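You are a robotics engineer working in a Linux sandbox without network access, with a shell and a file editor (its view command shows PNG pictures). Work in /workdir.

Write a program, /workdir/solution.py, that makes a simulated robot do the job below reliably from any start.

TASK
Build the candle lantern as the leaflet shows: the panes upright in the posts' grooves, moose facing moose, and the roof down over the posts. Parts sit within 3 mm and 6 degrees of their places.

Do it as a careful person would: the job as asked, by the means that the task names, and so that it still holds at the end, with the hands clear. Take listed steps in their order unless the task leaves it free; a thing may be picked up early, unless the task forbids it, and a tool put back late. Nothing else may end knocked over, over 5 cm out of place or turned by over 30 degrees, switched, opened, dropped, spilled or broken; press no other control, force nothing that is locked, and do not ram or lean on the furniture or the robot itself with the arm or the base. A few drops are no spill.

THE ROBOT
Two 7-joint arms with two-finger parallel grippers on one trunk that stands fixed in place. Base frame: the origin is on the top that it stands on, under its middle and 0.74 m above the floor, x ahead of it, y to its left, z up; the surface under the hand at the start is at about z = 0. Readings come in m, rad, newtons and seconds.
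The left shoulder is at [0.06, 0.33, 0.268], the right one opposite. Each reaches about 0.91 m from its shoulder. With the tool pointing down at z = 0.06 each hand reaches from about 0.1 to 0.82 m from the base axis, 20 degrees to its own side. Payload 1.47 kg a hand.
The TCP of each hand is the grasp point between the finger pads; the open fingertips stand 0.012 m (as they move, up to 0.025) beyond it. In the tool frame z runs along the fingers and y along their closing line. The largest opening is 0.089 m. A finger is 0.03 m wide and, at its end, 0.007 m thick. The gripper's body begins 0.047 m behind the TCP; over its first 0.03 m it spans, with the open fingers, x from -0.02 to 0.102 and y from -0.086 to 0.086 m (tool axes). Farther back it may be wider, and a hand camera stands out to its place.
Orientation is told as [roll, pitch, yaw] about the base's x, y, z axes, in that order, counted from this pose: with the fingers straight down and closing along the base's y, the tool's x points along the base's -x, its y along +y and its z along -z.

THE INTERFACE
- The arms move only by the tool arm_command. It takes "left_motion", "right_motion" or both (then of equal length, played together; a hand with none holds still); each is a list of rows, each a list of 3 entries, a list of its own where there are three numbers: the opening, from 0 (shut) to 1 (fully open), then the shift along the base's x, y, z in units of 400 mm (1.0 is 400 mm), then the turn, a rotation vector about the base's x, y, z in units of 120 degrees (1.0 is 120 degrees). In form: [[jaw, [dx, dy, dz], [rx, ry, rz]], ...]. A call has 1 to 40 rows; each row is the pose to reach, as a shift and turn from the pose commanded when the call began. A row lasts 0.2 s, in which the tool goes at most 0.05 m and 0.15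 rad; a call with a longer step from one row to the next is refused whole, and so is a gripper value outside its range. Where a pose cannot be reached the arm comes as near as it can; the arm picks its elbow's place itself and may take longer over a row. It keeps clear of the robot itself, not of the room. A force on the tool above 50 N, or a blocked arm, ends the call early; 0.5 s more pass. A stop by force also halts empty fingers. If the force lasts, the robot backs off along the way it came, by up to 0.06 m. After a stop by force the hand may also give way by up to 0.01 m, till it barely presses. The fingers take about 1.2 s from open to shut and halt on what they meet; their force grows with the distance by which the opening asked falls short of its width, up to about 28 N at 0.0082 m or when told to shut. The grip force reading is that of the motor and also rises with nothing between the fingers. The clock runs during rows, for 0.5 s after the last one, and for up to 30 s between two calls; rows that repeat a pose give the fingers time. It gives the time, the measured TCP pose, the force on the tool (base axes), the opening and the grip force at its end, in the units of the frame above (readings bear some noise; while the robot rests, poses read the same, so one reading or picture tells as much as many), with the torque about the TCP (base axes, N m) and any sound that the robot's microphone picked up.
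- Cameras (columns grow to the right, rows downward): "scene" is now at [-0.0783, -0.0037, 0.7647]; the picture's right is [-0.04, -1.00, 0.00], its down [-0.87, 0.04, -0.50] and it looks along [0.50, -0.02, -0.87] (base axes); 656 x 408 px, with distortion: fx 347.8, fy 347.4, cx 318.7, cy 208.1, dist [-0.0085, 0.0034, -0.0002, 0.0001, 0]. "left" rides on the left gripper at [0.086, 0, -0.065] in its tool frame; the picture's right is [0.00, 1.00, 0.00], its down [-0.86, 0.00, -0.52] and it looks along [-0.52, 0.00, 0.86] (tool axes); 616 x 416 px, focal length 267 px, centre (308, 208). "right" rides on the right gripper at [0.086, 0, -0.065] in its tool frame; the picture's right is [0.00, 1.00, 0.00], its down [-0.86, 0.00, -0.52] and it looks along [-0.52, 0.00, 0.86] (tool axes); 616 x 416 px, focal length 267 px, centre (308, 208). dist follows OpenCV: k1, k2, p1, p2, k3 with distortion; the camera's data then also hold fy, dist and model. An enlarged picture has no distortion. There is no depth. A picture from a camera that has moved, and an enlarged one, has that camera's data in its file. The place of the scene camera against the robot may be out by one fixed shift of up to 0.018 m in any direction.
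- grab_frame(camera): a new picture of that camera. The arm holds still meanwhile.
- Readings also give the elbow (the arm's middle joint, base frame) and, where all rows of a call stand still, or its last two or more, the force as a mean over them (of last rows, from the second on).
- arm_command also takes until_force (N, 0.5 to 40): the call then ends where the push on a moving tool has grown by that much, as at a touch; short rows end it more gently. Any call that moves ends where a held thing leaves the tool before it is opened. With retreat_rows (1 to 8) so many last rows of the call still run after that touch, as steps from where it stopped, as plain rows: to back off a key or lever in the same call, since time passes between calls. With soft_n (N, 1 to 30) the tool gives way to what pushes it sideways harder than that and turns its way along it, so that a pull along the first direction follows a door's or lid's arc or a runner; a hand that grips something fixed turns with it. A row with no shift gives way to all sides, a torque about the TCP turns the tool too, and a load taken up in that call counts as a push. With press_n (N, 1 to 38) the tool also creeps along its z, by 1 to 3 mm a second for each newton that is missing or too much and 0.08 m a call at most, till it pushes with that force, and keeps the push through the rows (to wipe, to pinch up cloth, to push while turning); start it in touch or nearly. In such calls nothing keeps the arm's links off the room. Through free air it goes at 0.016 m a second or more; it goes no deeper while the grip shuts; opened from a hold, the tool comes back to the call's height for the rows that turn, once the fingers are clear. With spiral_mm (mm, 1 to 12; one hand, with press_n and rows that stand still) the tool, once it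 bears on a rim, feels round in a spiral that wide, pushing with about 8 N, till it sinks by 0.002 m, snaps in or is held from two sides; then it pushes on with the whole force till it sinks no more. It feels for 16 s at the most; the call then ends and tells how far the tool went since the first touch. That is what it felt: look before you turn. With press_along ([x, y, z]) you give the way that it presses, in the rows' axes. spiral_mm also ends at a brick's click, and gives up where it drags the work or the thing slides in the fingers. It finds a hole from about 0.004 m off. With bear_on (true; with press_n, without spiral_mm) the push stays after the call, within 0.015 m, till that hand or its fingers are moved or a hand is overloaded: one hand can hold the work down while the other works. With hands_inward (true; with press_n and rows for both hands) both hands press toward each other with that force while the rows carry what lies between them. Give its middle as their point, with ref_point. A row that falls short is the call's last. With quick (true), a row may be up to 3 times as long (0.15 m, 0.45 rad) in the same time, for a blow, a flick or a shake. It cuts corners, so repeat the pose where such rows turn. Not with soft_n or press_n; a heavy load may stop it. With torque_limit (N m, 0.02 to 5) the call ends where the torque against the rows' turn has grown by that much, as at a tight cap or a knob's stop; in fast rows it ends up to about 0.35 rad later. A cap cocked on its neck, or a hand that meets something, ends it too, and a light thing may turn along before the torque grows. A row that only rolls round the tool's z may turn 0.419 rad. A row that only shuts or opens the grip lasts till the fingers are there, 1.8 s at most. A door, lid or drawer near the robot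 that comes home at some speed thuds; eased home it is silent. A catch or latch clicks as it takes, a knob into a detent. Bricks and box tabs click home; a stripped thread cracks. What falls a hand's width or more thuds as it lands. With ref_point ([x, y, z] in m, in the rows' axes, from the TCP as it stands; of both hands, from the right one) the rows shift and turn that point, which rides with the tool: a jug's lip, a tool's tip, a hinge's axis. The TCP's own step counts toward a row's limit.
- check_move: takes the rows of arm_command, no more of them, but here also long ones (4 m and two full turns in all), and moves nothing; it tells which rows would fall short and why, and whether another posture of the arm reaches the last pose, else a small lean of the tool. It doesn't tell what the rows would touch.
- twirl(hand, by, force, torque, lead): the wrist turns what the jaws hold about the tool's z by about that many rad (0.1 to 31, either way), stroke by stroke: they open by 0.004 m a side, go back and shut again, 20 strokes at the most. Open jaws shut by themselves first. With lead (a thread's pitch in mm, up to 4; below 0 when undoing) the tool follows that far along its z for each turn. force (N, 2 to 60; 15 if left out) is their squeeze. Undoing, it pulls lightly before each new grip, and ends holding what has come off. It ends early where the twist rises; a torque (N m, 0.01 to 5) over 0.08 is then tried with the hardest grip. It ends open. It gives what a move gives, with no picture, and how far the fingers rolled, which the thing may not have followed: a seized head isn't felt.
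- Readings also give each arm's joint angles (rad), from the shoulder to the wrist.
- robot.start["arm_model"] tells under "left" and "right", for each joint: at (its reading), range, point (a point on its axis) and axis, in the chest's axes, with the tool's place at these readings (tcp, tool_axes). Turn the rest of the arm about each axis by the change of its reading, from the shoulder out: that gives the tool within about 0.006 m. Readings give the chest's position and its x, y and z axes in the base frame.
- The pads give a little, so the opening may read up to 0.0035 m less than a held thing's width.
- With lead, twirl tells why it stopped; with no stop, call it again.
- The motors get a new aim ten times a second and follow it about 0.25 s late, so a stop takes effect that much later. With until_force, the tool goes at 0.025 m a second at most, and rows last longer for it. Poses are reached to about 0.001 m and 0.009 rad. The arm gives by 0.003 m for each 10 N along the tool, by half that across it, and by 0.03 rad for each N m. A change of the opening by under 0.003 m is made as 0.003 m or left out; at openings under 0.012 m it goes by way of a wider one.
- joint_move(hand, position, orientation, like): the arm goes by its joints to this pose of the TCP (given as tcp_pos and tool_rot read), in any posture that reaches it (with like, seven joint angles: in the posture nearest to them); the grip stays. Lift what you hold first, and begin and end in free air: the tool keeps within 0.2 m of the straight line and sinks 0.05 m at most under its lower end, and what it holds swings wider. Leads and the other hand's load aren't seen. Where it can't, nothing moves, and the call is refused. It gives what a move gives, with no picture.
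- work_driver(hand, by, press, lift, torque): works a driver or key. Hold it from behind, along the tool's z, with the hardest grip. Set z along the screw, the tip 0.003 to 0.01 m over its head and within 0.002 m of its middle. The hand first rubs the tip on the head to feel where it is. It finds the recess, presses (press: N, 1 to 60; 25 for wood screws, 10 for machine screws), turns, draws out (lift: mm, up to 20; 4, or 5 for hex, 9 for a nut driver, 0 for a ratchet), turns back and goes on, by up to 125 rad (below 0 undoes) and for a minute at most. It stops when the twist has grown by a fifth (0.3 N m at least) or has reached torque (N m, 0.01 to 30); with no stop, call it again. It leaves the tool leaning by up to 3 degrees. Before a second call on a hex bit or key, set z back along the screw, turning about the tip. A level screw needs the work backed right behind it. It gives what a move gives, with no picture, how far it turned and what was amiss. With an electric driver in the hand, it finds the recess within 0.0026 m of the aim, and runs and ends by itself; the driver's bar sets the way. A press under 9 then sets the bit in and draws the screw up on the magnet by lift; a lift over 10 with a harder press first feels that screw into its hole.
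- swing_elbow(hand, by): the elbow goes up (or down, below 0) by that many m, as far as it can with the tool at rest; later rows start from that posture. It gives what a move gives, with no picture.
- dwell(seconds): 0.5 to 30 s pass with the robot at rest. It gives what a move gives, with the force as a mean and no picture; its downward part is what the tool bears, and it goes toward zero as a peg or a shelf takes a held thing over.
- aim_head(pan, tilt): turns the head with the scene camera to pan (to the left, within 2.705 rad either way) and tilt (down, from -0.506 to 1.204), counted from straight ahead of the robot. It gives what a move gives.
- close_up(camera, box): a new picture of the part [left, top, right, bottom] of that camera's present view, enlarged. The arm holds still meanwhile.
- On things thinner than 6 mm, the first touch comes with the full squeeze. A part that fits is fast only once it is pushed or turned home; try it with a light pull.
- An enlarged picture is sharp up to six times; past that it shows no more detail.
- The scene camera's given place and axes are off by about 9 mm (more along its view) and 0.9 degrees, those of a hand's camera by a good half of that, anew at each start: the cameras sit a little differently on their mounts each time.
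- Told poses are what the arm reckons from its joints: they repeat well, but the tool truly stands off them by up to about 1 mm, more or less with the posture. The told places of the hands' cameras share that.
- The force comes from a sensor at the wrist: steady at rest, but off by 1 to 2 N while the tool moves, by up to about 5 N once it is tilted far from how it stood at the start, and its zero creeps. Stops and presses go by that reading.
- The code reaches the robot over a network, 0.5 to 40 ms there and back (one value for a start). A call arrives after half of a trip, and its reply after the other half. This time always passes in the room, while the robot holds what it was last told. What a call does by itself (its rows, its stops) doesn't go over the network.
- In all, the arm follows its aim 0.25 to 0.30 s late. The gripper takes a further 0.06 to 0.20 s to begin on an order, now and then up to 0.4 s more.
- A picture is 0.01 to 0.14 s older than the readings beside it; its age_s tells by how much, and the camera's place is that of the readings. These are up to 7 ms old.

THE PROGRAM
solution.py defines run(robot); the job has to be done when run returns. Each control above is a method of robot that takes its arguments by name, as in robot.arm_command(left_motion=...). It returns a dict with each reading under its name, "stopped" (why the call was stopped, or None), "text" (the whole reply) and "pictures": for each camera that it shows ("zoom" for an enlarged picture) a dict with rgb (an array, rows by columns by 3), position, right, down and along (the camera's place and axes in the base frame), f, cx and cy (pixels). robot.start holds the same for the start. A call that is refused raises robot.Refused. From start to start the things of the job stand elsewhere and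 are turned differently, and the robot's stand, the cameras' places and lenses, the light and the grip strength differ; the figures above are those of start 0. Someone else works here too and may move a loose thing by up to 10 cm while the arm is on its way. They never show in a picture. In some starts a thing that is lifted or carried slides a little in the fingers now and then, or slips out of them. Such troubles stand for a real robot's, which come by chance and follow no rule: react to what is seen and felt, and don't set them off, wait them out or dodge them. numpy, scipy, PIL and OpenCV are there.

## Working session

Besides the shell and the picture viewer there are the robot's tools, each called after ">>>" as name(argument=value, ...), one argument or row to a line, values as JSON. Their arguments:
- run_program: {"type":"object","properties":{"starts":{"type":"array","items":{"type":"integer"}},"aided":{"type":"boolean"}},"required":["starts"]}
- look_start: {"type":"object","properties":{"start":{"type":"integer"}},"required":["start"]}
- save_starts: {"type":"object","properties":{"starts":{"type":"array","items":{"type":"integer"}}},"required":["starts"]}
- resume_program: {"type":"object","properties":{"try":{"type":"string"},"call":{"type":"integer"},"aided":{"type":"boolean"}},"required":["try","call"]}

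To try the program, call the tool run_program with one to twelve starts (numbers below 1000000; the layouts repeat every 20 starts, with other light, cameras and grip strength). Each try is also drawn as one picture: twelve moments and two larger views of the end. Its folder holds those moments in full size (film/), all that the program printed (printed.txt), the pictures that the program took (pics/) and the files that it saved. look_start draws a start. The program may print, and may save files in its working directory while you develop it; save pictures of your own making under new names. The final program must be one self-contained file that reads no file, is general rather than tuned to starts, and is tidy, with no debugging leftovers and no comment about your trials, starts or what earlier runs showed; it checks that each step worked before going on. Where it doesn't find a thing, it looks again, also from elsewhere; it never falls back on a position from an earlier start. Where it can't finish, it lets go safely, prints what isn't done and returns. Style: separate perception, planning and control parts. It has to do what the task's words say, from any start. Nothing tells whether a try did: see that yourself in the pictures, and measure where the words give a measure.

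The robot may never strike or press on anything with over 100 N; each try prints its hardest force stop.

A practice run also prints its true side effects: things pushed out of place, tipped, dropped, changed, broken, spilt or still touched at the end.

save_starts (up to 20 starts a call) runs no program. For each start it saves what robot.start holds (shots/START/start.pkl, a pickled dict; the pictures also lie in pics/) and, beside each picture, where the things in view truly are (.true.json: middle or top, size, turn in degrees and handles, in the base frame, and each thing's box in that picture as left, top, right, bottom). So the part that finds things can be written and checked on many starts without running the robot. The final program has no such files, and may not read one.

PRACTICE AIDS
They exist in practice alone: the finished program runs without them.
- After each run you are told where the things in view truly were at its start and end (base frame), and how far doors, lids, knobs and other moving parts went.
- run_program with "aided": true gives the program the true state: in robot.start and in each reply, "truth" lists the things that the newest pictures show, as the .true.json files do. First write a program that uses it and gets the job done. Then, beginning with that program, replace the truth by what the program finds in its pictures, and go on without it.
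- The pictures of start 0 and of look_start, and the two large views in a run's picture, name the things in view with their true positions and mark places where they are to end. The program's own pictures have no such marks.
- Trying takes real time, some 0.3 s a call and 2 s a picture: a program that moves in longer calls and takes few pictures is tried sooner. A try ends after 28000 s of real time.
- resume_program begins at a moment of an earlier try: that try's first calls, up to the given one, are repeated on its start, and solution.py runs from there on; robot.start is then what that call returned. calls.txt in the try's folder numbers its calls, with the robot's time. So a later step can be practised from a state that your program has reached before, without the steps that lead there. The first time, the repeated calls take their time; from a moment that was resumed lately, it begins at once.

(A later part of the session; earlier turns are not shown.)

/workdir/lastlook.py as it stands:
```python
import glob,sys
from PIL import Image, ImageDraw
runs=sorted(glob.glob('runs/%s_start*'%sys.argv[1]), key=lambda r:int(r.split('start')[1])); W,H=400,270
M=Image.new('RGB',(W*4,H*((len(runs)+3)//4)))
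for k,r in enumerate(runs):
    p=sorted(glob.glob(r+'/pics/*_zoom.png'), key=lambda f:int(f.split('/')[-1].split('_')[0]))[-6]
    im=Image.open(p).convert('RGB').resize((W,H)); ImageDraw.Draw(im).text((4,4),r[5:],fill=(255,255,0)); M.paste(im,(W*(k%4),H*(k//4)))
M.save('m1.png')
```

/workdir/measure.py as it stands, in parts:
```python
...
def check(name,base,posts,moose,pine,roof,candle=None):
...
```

View /workdir/m2.png

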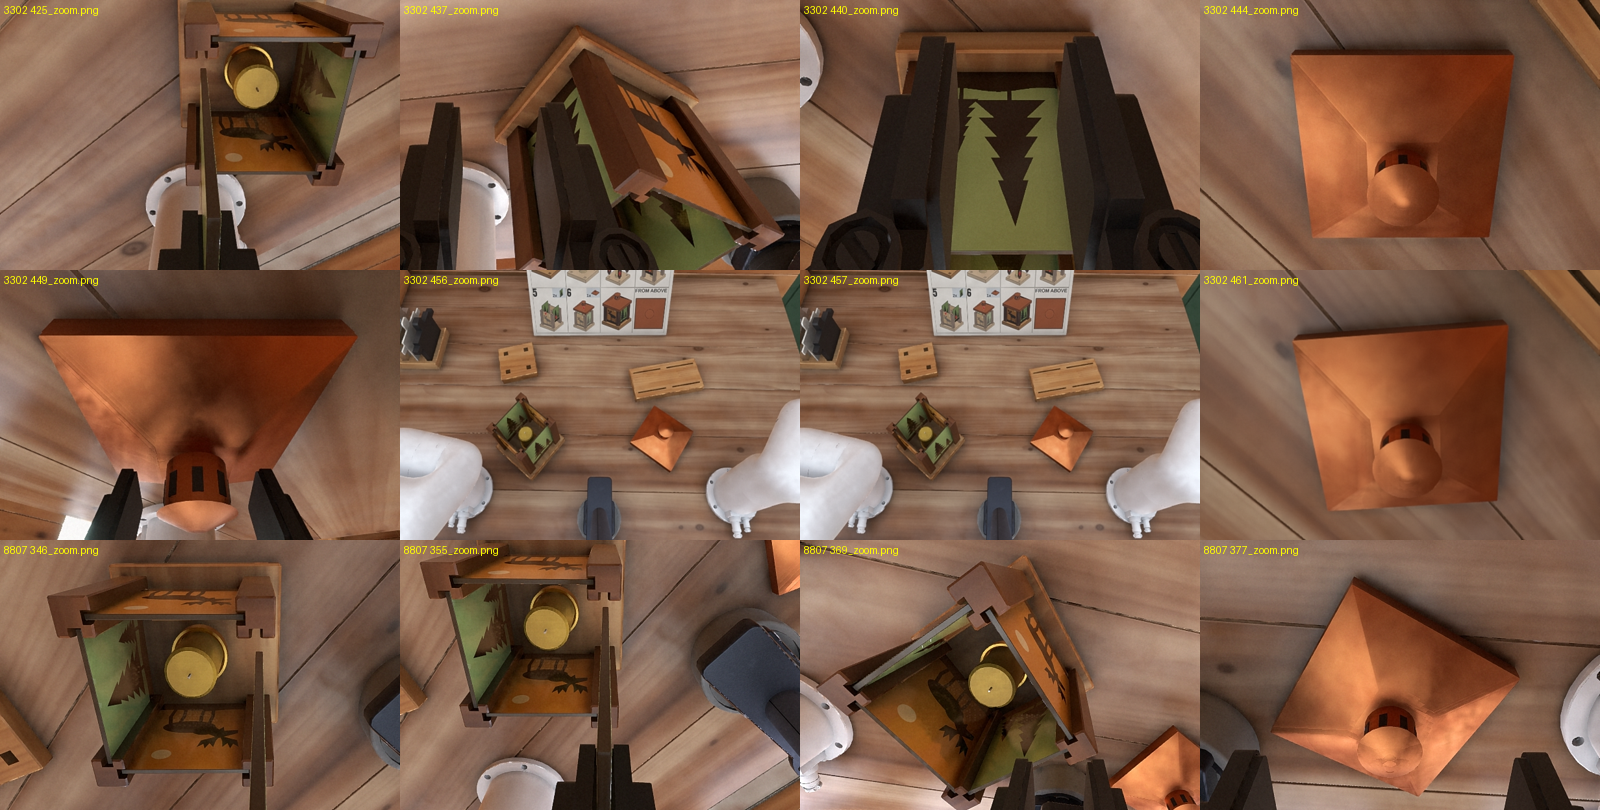

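>>> run_program(
  starts=[12110,13211,14312,15413,16514,17615,18716,19817,20918,21019],
)

```text
start 12110: the program ran to its end; ended at 491 s after 465 calls; force stops 0; side effects: none; picture: runs/039_start12110/film.png
truly, at the start (base frame, m): lantern base middle [0.44, 0.021, 0.017], turned 7.0 degrees; pillar candle middle [0.125, 0.076, 0.03], turned 13.0 degrees; grooved post middle [0.335, 0.251, 0.075], turned -56.0 degrees; grooved post middle [0.385, 0.284, 0.075], turned 34.0 degrees; grooved post middle [0.368, 0.201, 0.075], turned 34.0 degrees; grooved post middle [0.418, 0.234, 0.075], turned -146.0 degrees; moose pane middle [0.457, -0.172, 0.062], turned -92.0 degrees; pine pane middle [0.455, -0.272, 0.062], turned -92.0 degrees; moose pane middle [0.51, -0.274, 0.062], turned -92.0 degrees; pine pane middle [0.513, -0.174, 0.062], turned -92.0 degrees; copper roof middle [0.271, -0.153, 0.035], turned 125.0 degrees; pane block middle [0.484, -0.223, 0.012], turned -92.0 degrees; post block middle [0.376, 0.243, 0.012], turned -56.0 degrees; lantern leaflet middle [0.657, 0.022, 0.133], turned -91.0 degrees; end plate middle [0.451, 0.502, 0.071], turned -90.0 degrees
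truly, at the end (base frame, m): lantern base middle [0.441, 0.021, 0.017], turned 7.0 degrees; grooved post middle [0.39, 0.062, 0.073], turned 97.0 degrees; grooved post middle [0.482, 0.072, 0.073], turned 7.0 degrees; grooved post middle [0.492, -0.019, 0.073], turned -84.0 degrees; grooved post middle [0.401, -0.03, 0.073], turned -174.0 degrees; moose pane middle [0.437, 0.067, 0.078], turned -173.0 degrees; pine pane middle [0.488, 0.027, 0.078], turned -83.0 degrees; moose pane middle [0.447, -0.024, 0.078], turned -173.0 degrees; pine pane middle [0.396, 0.016, 0.078], turned -83.0 degrees; copper roof middle [0.442, 0.021, 0.16], turned 97.0 degrees; pressure gauge middle [0.276, 0.64, 0.021], turned -90.0 degrees; filter pad middle [0.451, 0.537, 0.071], turned -90.0 degrees; hollow frame middle [0.451, 0.572, 0.071], turned -90.0 degrees; end plate middle [0.451, 0.502, 0.071], turned -90.0 degrees; filter pad middle [0.451, 0.607, 0.071], turned -90.0 degrees; waffle plate middle [0.451, 0.642, 0.071], turned 90.0 degrees
Setback: the candle is not between the fingers
The lantern is built.

start 13211: the program ran to its end; ended at 458 s after 346 calls; force stops 0; side effects: none; picture: runs/039_start13211/film.png
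truly, at the start (base frame, m): lantern base middle [0.265, 0.074, 0.017], turned 14.0 degrees; pillar candle middle [0.382, -0.01, 0.03], turned 112.0 degrees; grooved post middle [0.235, 0.299, 0.075], turned -105.0 degrees; grooved post middle [0.293, 0.284, 0.075], turned -15.0 degrees; grooved post middle [0.22, 0.241, 0.075], turned -15.0 degrees; grooved post middle [0.278, 0.226, 0.075], turned 165.0 degrees; moose pane middle [0.397, -0.135, 0.062], turned -94.0 degrees; pine pane middle [0.389, -0.235, 0.062], turned -94.0 degrees; moose pane middle [0.445, -0.239, 0.062], turned -94.0 degrees; pine pane middle [0.452, -0.14, 0.062], turned -94.0 degrees; copper roof middle [0.087, -0.161, 0.035], turned 47.0 degrees; pane block middle [0.421, -0.187, 0.012], turned -94.0 degrees; lantern leaflet middle [0.596, 0.133, 0.133], turned -89.0 degrees; post block middle [0.257, 0.263, 0.012], turned -105.0 degrees
truly, at the end (base frame, m): lantern base middle [0.266, 0.074, 0.017], turned 14.0 degrees; pillar candle middle [0.266, 0.074, 0.052], turned -24.0 degrees; grooved post middle [0.232, 0.018, 0.073], turned -166.0 degrees; grooved post middle [0.322, 0.04, 0.073], turned -76.0 degrees; grooved post middle [0.299, 0.13, 0.073], turned 14.0 degrees; grooved post middle [0.21, 0.108, 0.073], turned 104.0 degrees; moose pane middle [0.255, 0.119, 0.078], turned -166.0 degrees; pine pane middle [0.222, 0.063, 0.078], turned -76.0 degrees; moose pane middle [0.277, 0.029, 0.078], turned -166.0 degrees; pine pane middle [0.31, 0.086, 0.078], turned -76.0 degrees; copper roof middle [0.266, 0.075, 0.16], turned 14.0 degrees; end plate middle [0.401, 0.552, 0.071], turned -90.0 degrees; filter pad middle [0.401, 0.587, 0.071], turned -90.0 degrees; hollow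 frame middle [0.401, 0.622, 0.071], turned -90.0 degrees; filter pad middle [0.401, 0.657, 0.071], turned -90.0 degrees; pressure gauge middle [0.226, 0.69, 0.021], turned -90.0 degrees
The lantern is built.

start 14312: the program ran to its end; ended at 479 s after 341 calls; force stops 0; side effects: none; picture: runs/039_start14312/film.png
truly, at the start (base frame, m): lantern base middle [0.214, 0.106, 0.017], turned -2.0 degrees; pillar candle middle [0.178, -0.124, 0.03], turned 154.0 degrees; grooved post middle [0.354, 0.228, 0.075], turned -104.0 degrees; grooved post middle [0.412, 0.214, 0.075], turned -14.0 degrees; grooved post middle [0.339, 0.17, 0.075], turned -14.0 degrees; grooved post middle [0.397, 0.155, 0.075], turned 166.0 degrees; moose pane middle [0.407, -0.162, 0.062], turned -81.0 degrees; pine pane middle [0.423, -0.261, 0.062], turned -81.0 degrees; moose pane middle [0.478, -0.252, 0.062], turned -81.0 degrees; pine pane middle [0.462, -0.153, 0.062], turned -81.0 degrees; copper roof middle [0.275, -0.326, 0.035], turned 160.0 degrees; post block middle [0.375, 0.192, 0.012], turned -104.0 degrees; pane block middle [0.442, -0.207, 0.012], turned -81.0 degrees; lantern leaflet middle [0.617, 0.013, 0.133], turned -90.0 degrees; end plate middle [0.451, 0.502, 0.071], turned -90.0 degrees
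truly, at the end (base frame, m): lantern base middle [0.213, 0.106, 0.017], turned -2.0 degrees; grooved post middle [0.169, 0.154, 0.073], turned 88.0 degrees; grooved post middle [0.257, 0.058, 0.073], turned -92.0 degrees; grooved post middle [0.261, 0.15, 0.073], turned -3.0 degrees; grooved post middle [0.165, 0.062, 0.073], turned 179.0 degrees; moose pane middle [0.216, 0.152, 0.078], turned -2.0 degrees; pine pane middle [0.259, 0.105, 0.078], turned -93.0 degrees; moose pane middle [0.212, 0.06, 0.078], turned -3.0 degrees; pine pane middle [0.168, 0.108, 0.078], turned -93.0 degrees; copper roof middle [0.213, 0.106, 0.16], turned 177.0 degrees; pressure gauge middle [0.276, 0.64, 0.021], turned -90.0 degrees; filter pad middle [0.451, 0.537, 0.071], turned -90.0 degrees; hollow frame middle [0.451, 0.572, 0.071], turned -90.0 degrees; end plate middle [0.451, 0.502, 0.071], turned -90.0 degrees; filter pad middle [0.451, 0.607, 0.071], turned -90.0 degrees; waffle plate middle [0.451, 0.642, 0.071], turned 90.0 degrees
The lantern is built.

start 15413: the program ran to its end; ended at 479 s after 347 calls; force stops 0; side effects: none; picture: runs/039_start15413/film.png
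truly, at the start (base frame, m): lantern base middle [0.289, 0.033, 0.017], turned -99.0 degrees; pillar candle middle [0.255, 0.171, 0.03], turned 113.0 degrees; grooved post middle [0.275, 0.337, 0.075], turned -75.0 degrees; grooved post middle [0.332, 0.353, 0.075], turned 15.0 degrees; grooved post middle [0.291, 0.279, 0.075], turned 15.0 degrees; grooved post middle [0.348, 0.295, 0.075], turned -165.0 degrees; moose pane middle [0.332, -0.161, 0.062], turned -101.0 degrees; pine pane middle [0.312, -0.259, 0.062], turned -101.0 degrees; moose pane middle [0.367, -0.27, 0.062], turned -101.0 degrees; pine pane middle [0.387, -0.172, 0.062], turned -101.0 degrees; copper roof middle [0.114, -0.134, 0.035], turned -67.0 degrees; lantern leaflet middle [0.561, 0.025, 0.133], turned -81.0 degrees; pane block middle [0.35, -0.215, 0.012], turned -101.0 degrees; post block middle [0.311, 0.316, 0.012], turned -75.0 degrees; end plate middle [0.401, 0.552, 0.071], turned -90.0 degrees
truly, at the end (base frame, m): lantern base middle [0.289, 0.033, 0.017], turned -99.0 degrees; grooved post middle [0.342, 0.07, 0.073], turned -9.0 degrees; grooved post middle [0.251, 0.085, 0.073], turned 81.0 degrees; grooved post middle [0.236, -0.006, 0.073], turned 171.0 degrees; moose pane middle [0.244, 0.04, 0.078], turned -99.0 degrees; pine pane middle [0.296, 0.078, 0.078], turned 171.0 degrees; copper roof middle [0.289, 0.032, 0.16], turned -9.0 degrees; end plate middle [0.401, 0.552, 0.071], turned -90.0 degrees; filter pad middle [0.401, 0.587, 0.071], turned -90.0 degrees; hollow frame middle [0.401, 0.622, 0.071], turned -90.0 degrees; filter pad middle [0.401, 0.657, 0.071], turned -90.0 degrees; pressure gauge middle [0.226, 0.69, 0.021], turned -90.0 degrees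; waffle plate middle [0.401, 0.692, 0.071], turned 90.0 degrees; filter pad middle [0.401, 0.727, 0.071], turned -90.0 degrees; slotted block middle [0.401, 0.64, 0.015], turned -90.0 degrees
The lantern is built.

start 16514: the program ran to its end; ended at 460 s after 329 calls; force stops 0; side effects: none; picture: runs/039_start16514/film.png
truly, at the start (base frame, m): lantern base middle [0.337, -0.084, 0.017], turned -88.0 degrees; pillar candle middle [0.278, 0.147, 0.03], turned -7.0 degrees; grooved post middle [0.386, 0.296, 0.075], turned -77.0 degrees; grooved post middle [0.444, 0.31, 0.075], turned 13.0 degrees; grooved post middle [0.399, 0.238, 0.075], turned 13.0 degrees; grooved post middle [0.458, 0.251, 0.075], turned -167.0 degrees; moose pane middle [0.44, -0.233, 0.062], turned -93.0 degrees; pine pane middle [0.434, -0.333, 0.062], turned -93.0 degrees; moose pane middle [0.49, -0.336, 0.062], turned -93.0 degrees; pine pane middle [0.496, -0.236, 0.062], turned -93.0 degrees; copper roof middle [0.281, -0.299, 0.035], turned -153.0 degrees; pane block middle [0.465, -0.284, 0.012], turned -93.0 degrees; lantern leaflet middle [0.656, 0.091, 0.133], turned -90.0 degrees; post block middle [0.422, 0.274, 0.012], turned -77.0 degrees
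truly, at the end (base frame, m): lantern base middle [0.337, -0.084, 0.017], turned -88.0 degrees; pillar candle middle [0.337, -0.085, 0.052], turned -21.0 degrees; grooved post middle [0.292, -0.131, 0.073], turned -180.0 degrees; grooved post middle [0.384, -0.129, 0.073], turned -88.0 degrees; grooved post middle [0.29, -0.039, 0.073], turned 92.0 degrees; grooved post middle [0.381, -0.037, 0.073], turned 1.0 degrees; moose pane middle [0.336, -0.038, 0.078], turned 2.0 degrees; pine pane middle [0.383, -0.082, 0.078], turned -88.0 degrees; moose pane middle [0.339, -0.13, 0.078], turned -178.0 degrees; pine pane middle [0.292, -0.085, 0.078], turned -88.0 degrees; copper roof middle [0.338, -0.084, 0.16], turned -179.0 degrees; pressure gauge middle [0.276, 0.64, 0.021], turned -90.0 degrees; filter pad middle [0.451, 0.537, 0.071], turned -90.0 degrees; hollow frame middle [0.451, 0.572, 0.071], turned -90.0 degrees; end plate middle [0.451, 0.502, 0.071], turned -90.0 degrees; filter pad middle [0.451, 0.607, 0.071], turned -90.0 degrees
The lantern is built.

start 17615: the program ran to its end; ended at 467 s after 343 calls; force stops 0; side effects: none; picture: runs/039_start17615/film.png
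truly, at the start (base frame, m): lantern base middle [0.367, -0.016, 0.017], turned -145.0 degrees; pillar candle middle [0.211, 0.025, 0.03], turned 177.0 degrees; grooved post middle [0.388, 0.235, 0.075], turned -89.0 degrees; grooved post middle [0.448, 0.236, 0.075], turned 1.0 degrees; grooved post middle [0.389, 0.175, 0.075], turned 1.0 degrees; grooved post middle [0.449, 0.176, 0.075], turned -179.0 degrees; moose pane middle [0.392, -0.179, 0.062], turned -84.0 degrees; pine pane middle [0.403, -0.278, 0.062], turned -84.0 degrees; moose pane middle [0.458, -0.272, 0.062], turned -84.0 degrees; pine pane middle [0.447, -0.173, 0.062], turned -84.0 degrees; copper roof middle [0.215, -0.277, 0.035], turned 116.0 degrees; pane block middle [0.425, -0.225, 0.012], turned -84.0 degrees; post block middle [0.419, 0.205, 0.012], turned -89.0 degrees; lantern leaflet middle [0.594, 0.007, 0.133], turned -90.0 degrees
truly, at the end (base frame, m): lantern base middle [0.367, -0.017, 0.017], turned -145.0 degrees; grooved post middle [0.431, -0.028, 0.073], turned -55.0 degrees; grooved post middle [0.378, 0.048, 0.073], turned 35.0 degrees; grooved post middle [0.356, -0.081, 0.073], turned -144.0 degrees; grooved post middle [0.302, -0.006, 0.073], turned 125.0 degrees; moose pane middle [0.341, 0.021, 0.078], turned 35.0 degrees; pine pane middle [0.329, -0.043, 0.078], turned -55.0 degrees; moose pane middle [0.394, -0.054, 0.078], turned -144.0 degrees; pine pane middle [0.404, 0.011, 0.078], turned 125.0 degrees; copper roof middle [0.368, -0.016, 0.16], turned 125.0 degrees; filter pad middle [0.401, 0.537, 0.071], turned -90.0 degrees; hollow frame middle [0.401, 0.572, 0.071], turned -90.0 degrees; end plate middle [0.401, 0.502, 0.071], turned -90.0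 degrees; filter pad middle [0.401, 0.607, 0.071], turned -90.0 degrees; pressure gauge middle [0.226, 0.64, 0.021], turned -90.0 degrees; waffle plate middle [0.401, 0.642, 0.071], turned 90.0 degrees
The lantern is built.

start 18716: the program ran to its end; ended at 450 s after 347 calls; force stops 0; side effects: none; picture: runs/039_start18716/film.png
truly, at the start (base frame, m): lantern base middle [0.391, 0.047, 0.017], turned -55.0 degrees; pillar candle middle [0.301, -0.094, 0.03], turned 116.0 degrees; grooved post middle [0.207, 0.236, 0.075], turned -80.0 degrees; grooved post middle [0.266, 0.247, 0.075], turned 10.0 degrees; grooved post middle [0.218, 0.177, 0.075], turned 10.0 degrees; grooved post middle [0.277, 0.188, 0.075], turned -170.0 degrees; moose pane middle [0.444, -0.218, 0.062], turned -107.0 degrees; pine pane middle [0.415, -0.314, 0.062], turned -107.0 degrees; moose pane middle [0.469, -0.33, 0.062], turned -107.0 degrees; pine pane middle [0.497, -0.234, 0.062], turned -107.0 degrees; copper roof middle [0.211, -0.262, 0.035], turned 19.0 degrees; lantern leaflet middle [0.653, 0.002, 0.133], turned -89.0 degrees; pane block middle [0.456, -0.274, 0.012], turned -107.0 degrees; post block middle [0.242, 0.212, 0.012], turned -80.0 degrees
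truly, at the end (base frame, m): lantern base middle [0.392, 0.046, 0.017], turned -55.0 degrees; grooved post middle [0.328, 0.058, 0.073], turned 125.0 degrees; grooved post middle [0.456, 0.036, 0.073], turned -55.0 degrees; grooved post middle [0.403, 0.111, 0.073], turned 35.0 degrees; grooved post middle [0.381, -0.017, 0.073], turned -145.0 degrees; moose pane middle [0.366, 0.084, 0.078], turned -145.0 degrees; pine pane middle [0.355, 0.021, 0.078], turned -55.0 degrees; moose pane middle [0.418, 0.009, 0.078], turned -145.0 degrees; pine pane middle [0.429, 0.074, 0.078], turned -55.0 degrees; copper roof middle [0.392, 0.047, 0.16], turned -55.0 degrees; pressure gauge middle [0.276, 0.64, 0.021], turned -90.0 degrees; filter pad middle [0.451, 0.537, 0.071], turned -90.0 degrees; hollow frame middle [0.451, 0.572, 0.071], turned -90.0 degrees; end plate middle [0.451, 0.502, 0.071], turned -90.0 degrees; filter pad middle [0.451, 0.607, 0.071], turned -90.0 degrees; waffle plate middle [0.451, 0.642, 0.071], turned 90.0 degrees
The lantern is built.

start 19817: the program ran to its end; ended at 508 s after 338 calls; force stops 0; side effects: none; picture: runs/039_start19817/film.png
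truly, at the start (base frame, m): lantern base middle [0.214, 0.15, 0.017], turned -36.0 degrees; pillar candle middle [0.292, -0.072, 0.03], turned -1.0 degrees; grooved post middle [0.412, 0.08, 0.075], turned -120.0 degrees; grooved post middle [0.464, 0.05, 0.075], turned -30.0 degrees; grooved post middle [0.382, 0.028, 0.075], turned -30.0 degrees; grooved post middle [0.433, -0.002, 0.075], turned 150.0 degrees; moose pane middle [0.391, -0.252, 0.062], turned -121.0 degrees; pine pane middle [0.339, -0.337, 0.062], turned -121.0 degrees; moose pane middle [0.387, -0.366, 0.062], turned -121.0 degrees; pine pane middle [0.439, -0.281, 0.062], turned -121.0 degrees; copper roof middle [0.098, -0.186, 0.035], turned -120.0 degrees; pane block middle [0.389, -0.309, 0.012], turned -121.0 degrees; post block middle [0.423, 0.039, 0.012], turned -120.0 degrees; lantern leaflet middle [0.639, -0.082, 0.133], turned -91.0 degrees; end plate middle [0.451, 0.402, 0.071], turned -90.0 degrees; filter pad middle [0.451, 0.437, 0.071], turned -90.0 degrees
truly, at the end (base frame, m): lantern base middle [0.214, 0.15, 0.017], turned -36.0 degrees; pillar candle middle [0.214, 0.15, 0.052], turned 8.0 degrees; grooved post middle [0.204, 0.214, 0.073], turned 54.0 degrees; grooved post middle [0.279, 0.16, 0.073], turned -36.0 degrees; grooved post middle [0.151, 0.14, 0.073], turned 145.0 degrees; grooved post middle [0.225, 0.086, 0.073], turned -126.0 degrees; moose pane middle [0.178, 0.177, 0.078], turned -126.0 degrees; pine pane middle [0.189, 0.113, 0.078], turned -36.0 degrees; moose pane middle [0.252, 0.124, 0.078], turned -126.0 degrees; pine pane middle [0.243, 0.187, 0.078], turned -36.0 degrees; copper roof middle [0.215, 0.151, 0.16], turned 144.0 degrees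; waffle plate middle [0.451, 0.542, 0.071], turned 90.0 degrees; filter pad middle [0.451, 0.507, 0.071], turned -90.0 degrees; filter pad middle [0.451, 0.577, 0.071], turned -90.0 degrees; hollow frame middle [0.451, 0.472, 0.071], turned -90.0 degrees; filter pad middle [0.451, 0.437, 0.071], turned -90.0 degrees
The lantern is built.

start 20918: the program ran to its end; ended at 474 s after 353 calls; force stops 0; side effects: none; picture: runs/039_start20918/film.png
truly, at the start (base frame, m): lantern base middle [0.181, 0.13, 0.017], turned -148.0 degrees; pillar candle middle [0.262, -0.015, 0.03], turned -105.0 degrees; grooved post middle [0.392, 0.226, 0.075], turned -102.0 degrees; grooved post middle [0.451, 0.213, 0.075], turned -12.0 degrees; grooved post middle [0.38, 0.167, 0.075], turned -12.0 degrees; grooved post middle [0.439, 0.155, 0.075], turned 168.0 degrees; moose pane middle [0.345, -0.146, 0.062], turned -79.0 degrees; pine pane middle [0.364, -0.244, 0.062], turned -79.0 degrees; moose pane middle [0.419, -0.234, 0.062], turned -79.0 degrees; pine pane middle [0.4, -0.136, 0.062], turned -79.0 degrees; copper roof middle [0.12, -0.186, 0.035], turned -166.0 degrees; pane block middle [0.382, -0.19, 0.012], turned -79.0 degrees; post block middle [0.416, 0.19, 0.012], turned -102.0 degrees; lantern leaflet middle [0.596, 0.055, 0.133], turned -92.0 degrees; end plate middle [0.401, 0.552, 0.071], turned -90.0 degrees
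truly, at the end (base frame, m): lantern base middle [0.182, 0.13, 0.017], turned -147.0 degrees; grooved post middle [0.168, 0.066, 0.073], turned -148.0 degrees; grooved post middle [0.196, 0.194, 0.073], turned 34.0 degrees; grooved post middle [0.246, 0.116, 0.073], turned -58.0 degrees; grooved post middle [0.118, 0.143, 0.073], turned 122.0 degrees; moose pane middle [0.221, 0.155, 0.078], turned -57.0 degrees; pine pane middle [0.207, 0.091, 0.078], turned 32.0 degrees; moose pane middle [0.144, 0.105, 0.078], turned -57.0 degrees; pine pane middle [0.157, 0.168, 0.078], turned -147.0 degrees; copper roof middle [0.182, 0.13, 0.16], turned 122.0 degrees; end plate middle [0.401, 0.552, 0.071], turned -90.0 degrees; filter pad middle [0.401, 0.587, 0.071], turned -90.0 degrees; hollow frame middle [0.401, 0.622, 0.071], turned -90.0 degrees; filter pad middle [0.401, 0.657, 0.071], turned -90.0 degrees; pressure gauge middle [0.226, 0.69, 0.021], turned -90.0 degrees; waffle plate middle [0.401, 0.692, 0.071], turned 90.0 degrees
The lantern is built.

start 21019: the program ran to its end; ended at 460 s after 349 calls; force stops 0; side effects: none; picture: runs/039_start21019/film.png
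truly, at the start (base frame, m): lantern base middle [0.37, 0.033, 0.017], turned 64.0 degrees; pillar candle middle [0.509, 0.001, 0.03], turned 76.0 degrees; grooved post middle [0.444, 0.273, 0.075], turned -84.0 degrees; grooved post middle [0.503, 0.279, 0.075], turned 6.0 degrees; grooved post middle [0.45, 0.213, 0.075], turned 6.0 degrees; grooved post middle [0.509, 0.219, 0.075], turned -174.0 degrees; moose pane middle [0.358, -0.156, 0.062], turned -94.0 degrees; pine pane middle [0.351, -0.256, 0.062], turned -94.0 degrees; moose pane middle [0.407, -0.26, 0.062], turned -94.0 degrees; pine pane middle [0.413, -0.16, 0.062], turned -94.0 degrees; copper roof middle [0.224, -0.28, 0.035], turned 141.0 degrees; pane block middle [0.382, -0.208, 0.012], turned -94.0 degrees; post block middle [0.476, 0.246, 0.012], turned -84.0 degrees; lantern leaflet middle [0.654, 0.014, 0.133], turned -91.0 degrees
truly, at the end (base frame, m): lantern base middle [0.37, 0.033, 0.017], turned 64.0 degrees; pillar candle middle [0.371, 0.033, 0.052], turned 170.0 degrees; grooved post middle [0.309, 0.012, 0.073], turned 155.0 degrees; grooved post middle [0.432, 0.055, 0.073], turned -26.0 degrees; grooved post middle [0.349, 0.095, 0.073], turned 65.0 degrees; grooved post middle [0.392, -0.028, 0.073], turned -116.0 degrees; moose pane middle [0.412, 0.014, 0.078], turned 64.0 degrees; pine pane middle [0.351, -0.008, 0.078], turned 154.0 degrees; moose pane middle [0.329, 0.054, 0.078], turned -116.0 degrees; pine pane middle [0.391, 0.075, 0.078], turned -26.0 degrees; copper roof middle [0.37, 0.033, 0.16], turned 64.0 degrees; pressure gauge middle [0.276, 0.64, 0.021], turned -90.0 degrees; filter pad middle [0.451, 0.537, 0.071], turned -90.0 degrees; hollow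 frame middle [0.451, 0.572, 0.071], turned -90.0 degrees; end plate middle [0.451, 0.502, 0.071], turned -90.0 degrees; filter pad middle [0.451, 0.607, 0.071], turned -90.0 degrees
The lantern is built.
```

```bash
cd /workdir; sed -n 1,12p measure.py > measure39.py; cat >> measure39.py <<'E'
check(12110,(441,21,7),[(390,62,97),(482,72,7),(492,-19,-84),(401,-30,-174)],[(437,67,-173),(447,-24,-173)],[(488,27,-83),(396,16,-83)],(442,21,97))
check(13211,(266,74,14),[(232,18,-166),(322,40,-76),(299,130,14),(210,108,104)],[(255,119,-166),(277,29,-166)],[(222,63,-76),(310,86,-76)],(266,75,14),(266,74))
check(14312,(213,106,-2),[(169,154,88),(257,58,-92),(261,150,-3),(165,62,179)],[(216,152,-2),(212,60,-3)],[(259,105,-93),(168,108,-93)],(213,106,177))
check(15413,(289,33,-99),[(342,70,-9),(251,85,81),(236,-6,171)],[(244,40,-99)],[(296,78,171)],(289,32,-9))
check(16514,(337,-84,-88),[(292,-131,-180),(384,-129,-88),(290,-39,92),(381,-37,1)],[(336,-38,2),(339,-130,-178)],[(383,-82,-88),(292,-85,-88)],(338,-84,-179),(337,-85))
check(17615,(367,-17,-145),[(431,-28,-55),(378,48,35),(356,-81,-144),(302,-6,125)],[(341,21,35),(394,-54,-144)],[(329,-43,-55),(404,11,125)],(368,-16,125))
check(18716,(392,46,-55),[(328,58,125),(456,36,-55),(403,111,35),(381,-17,-145)],[(366,84,-145),(418,9,-145)],[(355,21,-55),(429,74,-55)],(392,47,-55))
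check(19817,(214,150,-36),[(204,214,54),(279,160,-36),(151,140,145),(225,86,-126)],[(178,177,-126),(252,124,-126)],[(189,113,-36),(243,187,-36)],(215,151,144),(214,150))
check(20918,(182,130,-147),[(168,66,-148),(196,194,34),(246,116,-58),(118,143,122)],[(221,155,-57),(144,105,-57)],[(207,91,32),(157,168,-147)],(182,130,122))
check(21019,(370,33,64),[(309,12,155),(432,55,-26),(349,95,65),(392,-28,-116)],[(412,14,64),(329,54,-116)],[(351,-8,154),(391,75,-26)],(370,33,64),(371,33))
E
python3 measure39.py; python3 lastlook.py 039; md5sum solution.py dev_bak_038/solution_final.py; cat runs/03[89]*/printed.txt | sort | uniq -c
python3 - <<'E'
import glob
from PIL import Image
# the two looks at the candle that did not find it between the fingers, and the overview after each
for r in ('038_start5504','039_start12110'):
    print(r,[l.split()[0] for l in open(f'runs/{r}/calls.txt') if 'close_up' in l][:22])
E
```

```text
12110 worst 1.6 mm, 1 deg like faces like: True
13211 worst 1.1 mm, 0 deg like faces like: True
14312 worst 1.4 mm, 1 deg like faces like: True
15413 worst 1.3 mm, 1 deg like faces like: True
16514 worst 1.1 mm, 1 deg like faces like: True
17615 worst 1.8 mm, 1 deg like faces like: True
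18716 worst 1.8 mm, 1 deg like faces like: True
19817 worst 2.0 mm, 1 deg like faces like: False
20918 worst 0.6 mm, 2 deg like faces like: True
21019 worst 1.3 mm, 1 deg like faces like: True
72f05f3788ec3439b1f261f17b906db2  solution.py
72f05f3788ec3439b1f261f17b906db2  dev_bak_038/solution_final.py
      2 Setback: the candle is not between the fingers
      1 Setback: the left arm was stopped: stopped in row 3 (left hand): the held thing left the tool; the commanded pose is now the measured one
      1 Setback: the moose pane slipped out of the fingers
      1 Setback: the roof slipped out of the fingers
     21 The lantern is built.
038_start5504 ['7', '8', '11', '14', '17', '20', '23', '28', '31', '34', '37', '40', '44', '49', '52', '53', '56', '60', '65', '71', '72', '80']
039_start12110 ['7', '8', '11', '14', '17', '20', '23', '28', '31', '34', '37', '40', '44', '49', '52', '53', '56', '120', '185', '191', '192', '200']
```

View /workdir/m1.png

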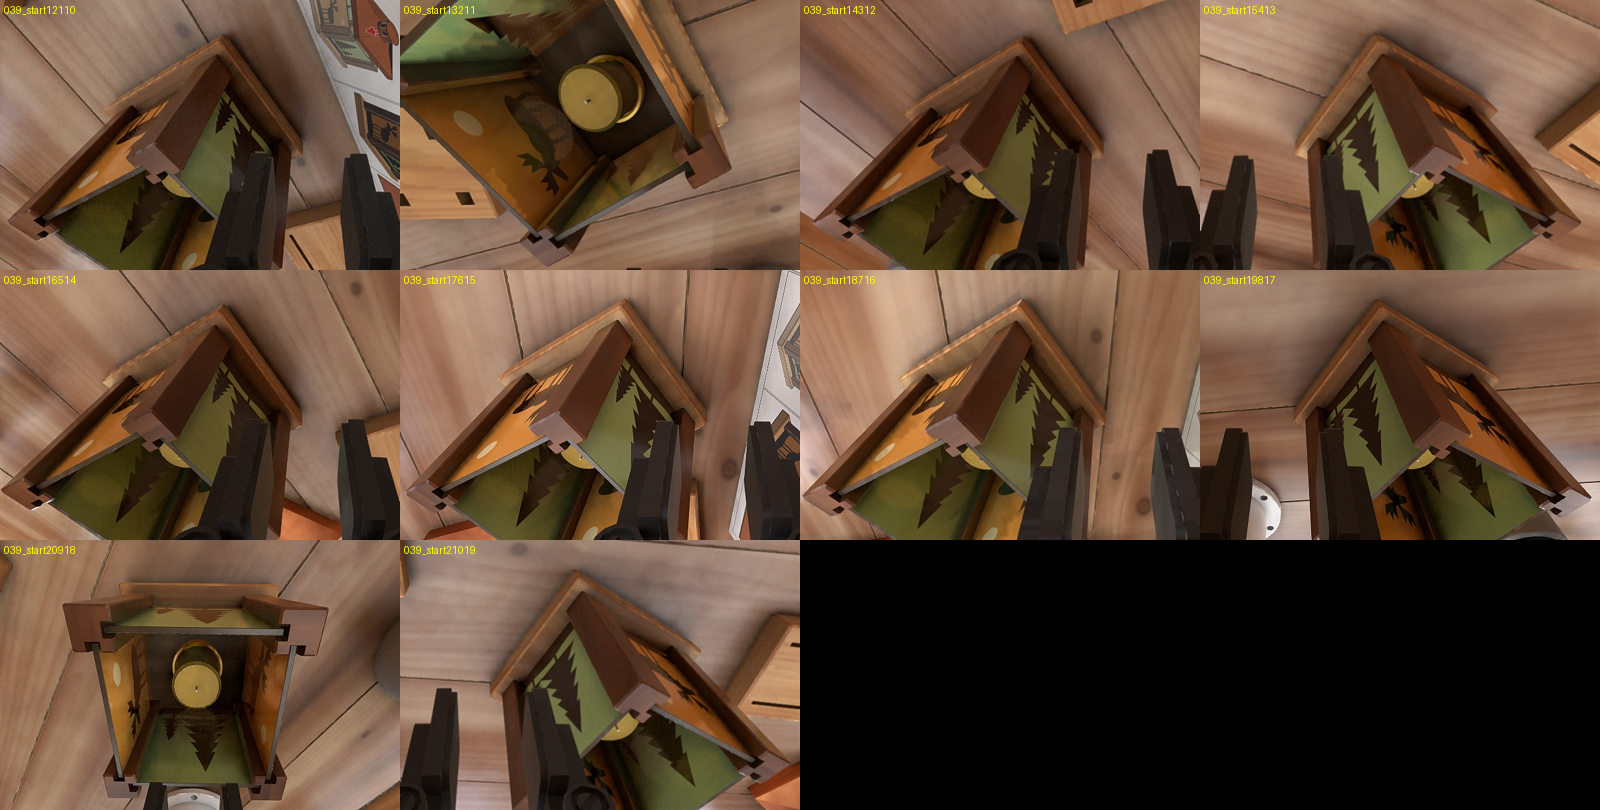

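```bash
cd /workdir && md5sum solution.py dev_bak_038/solution_final.py && python3 -c "import ast;ast.parse(open('solution.py').read());print('parses')" && wc -l solution.py && grep -nE "open\(|truth|pickle|imwrite|imread|np\.load|np\.save" solution.py | head
```

```text
72f05f3788ec3439b1f261f17b906db2  solution.py
72f05f3788ec3439b1f261f17b906db2  dev_bak_038/solution_final.py
parses
2398 solution.py
```

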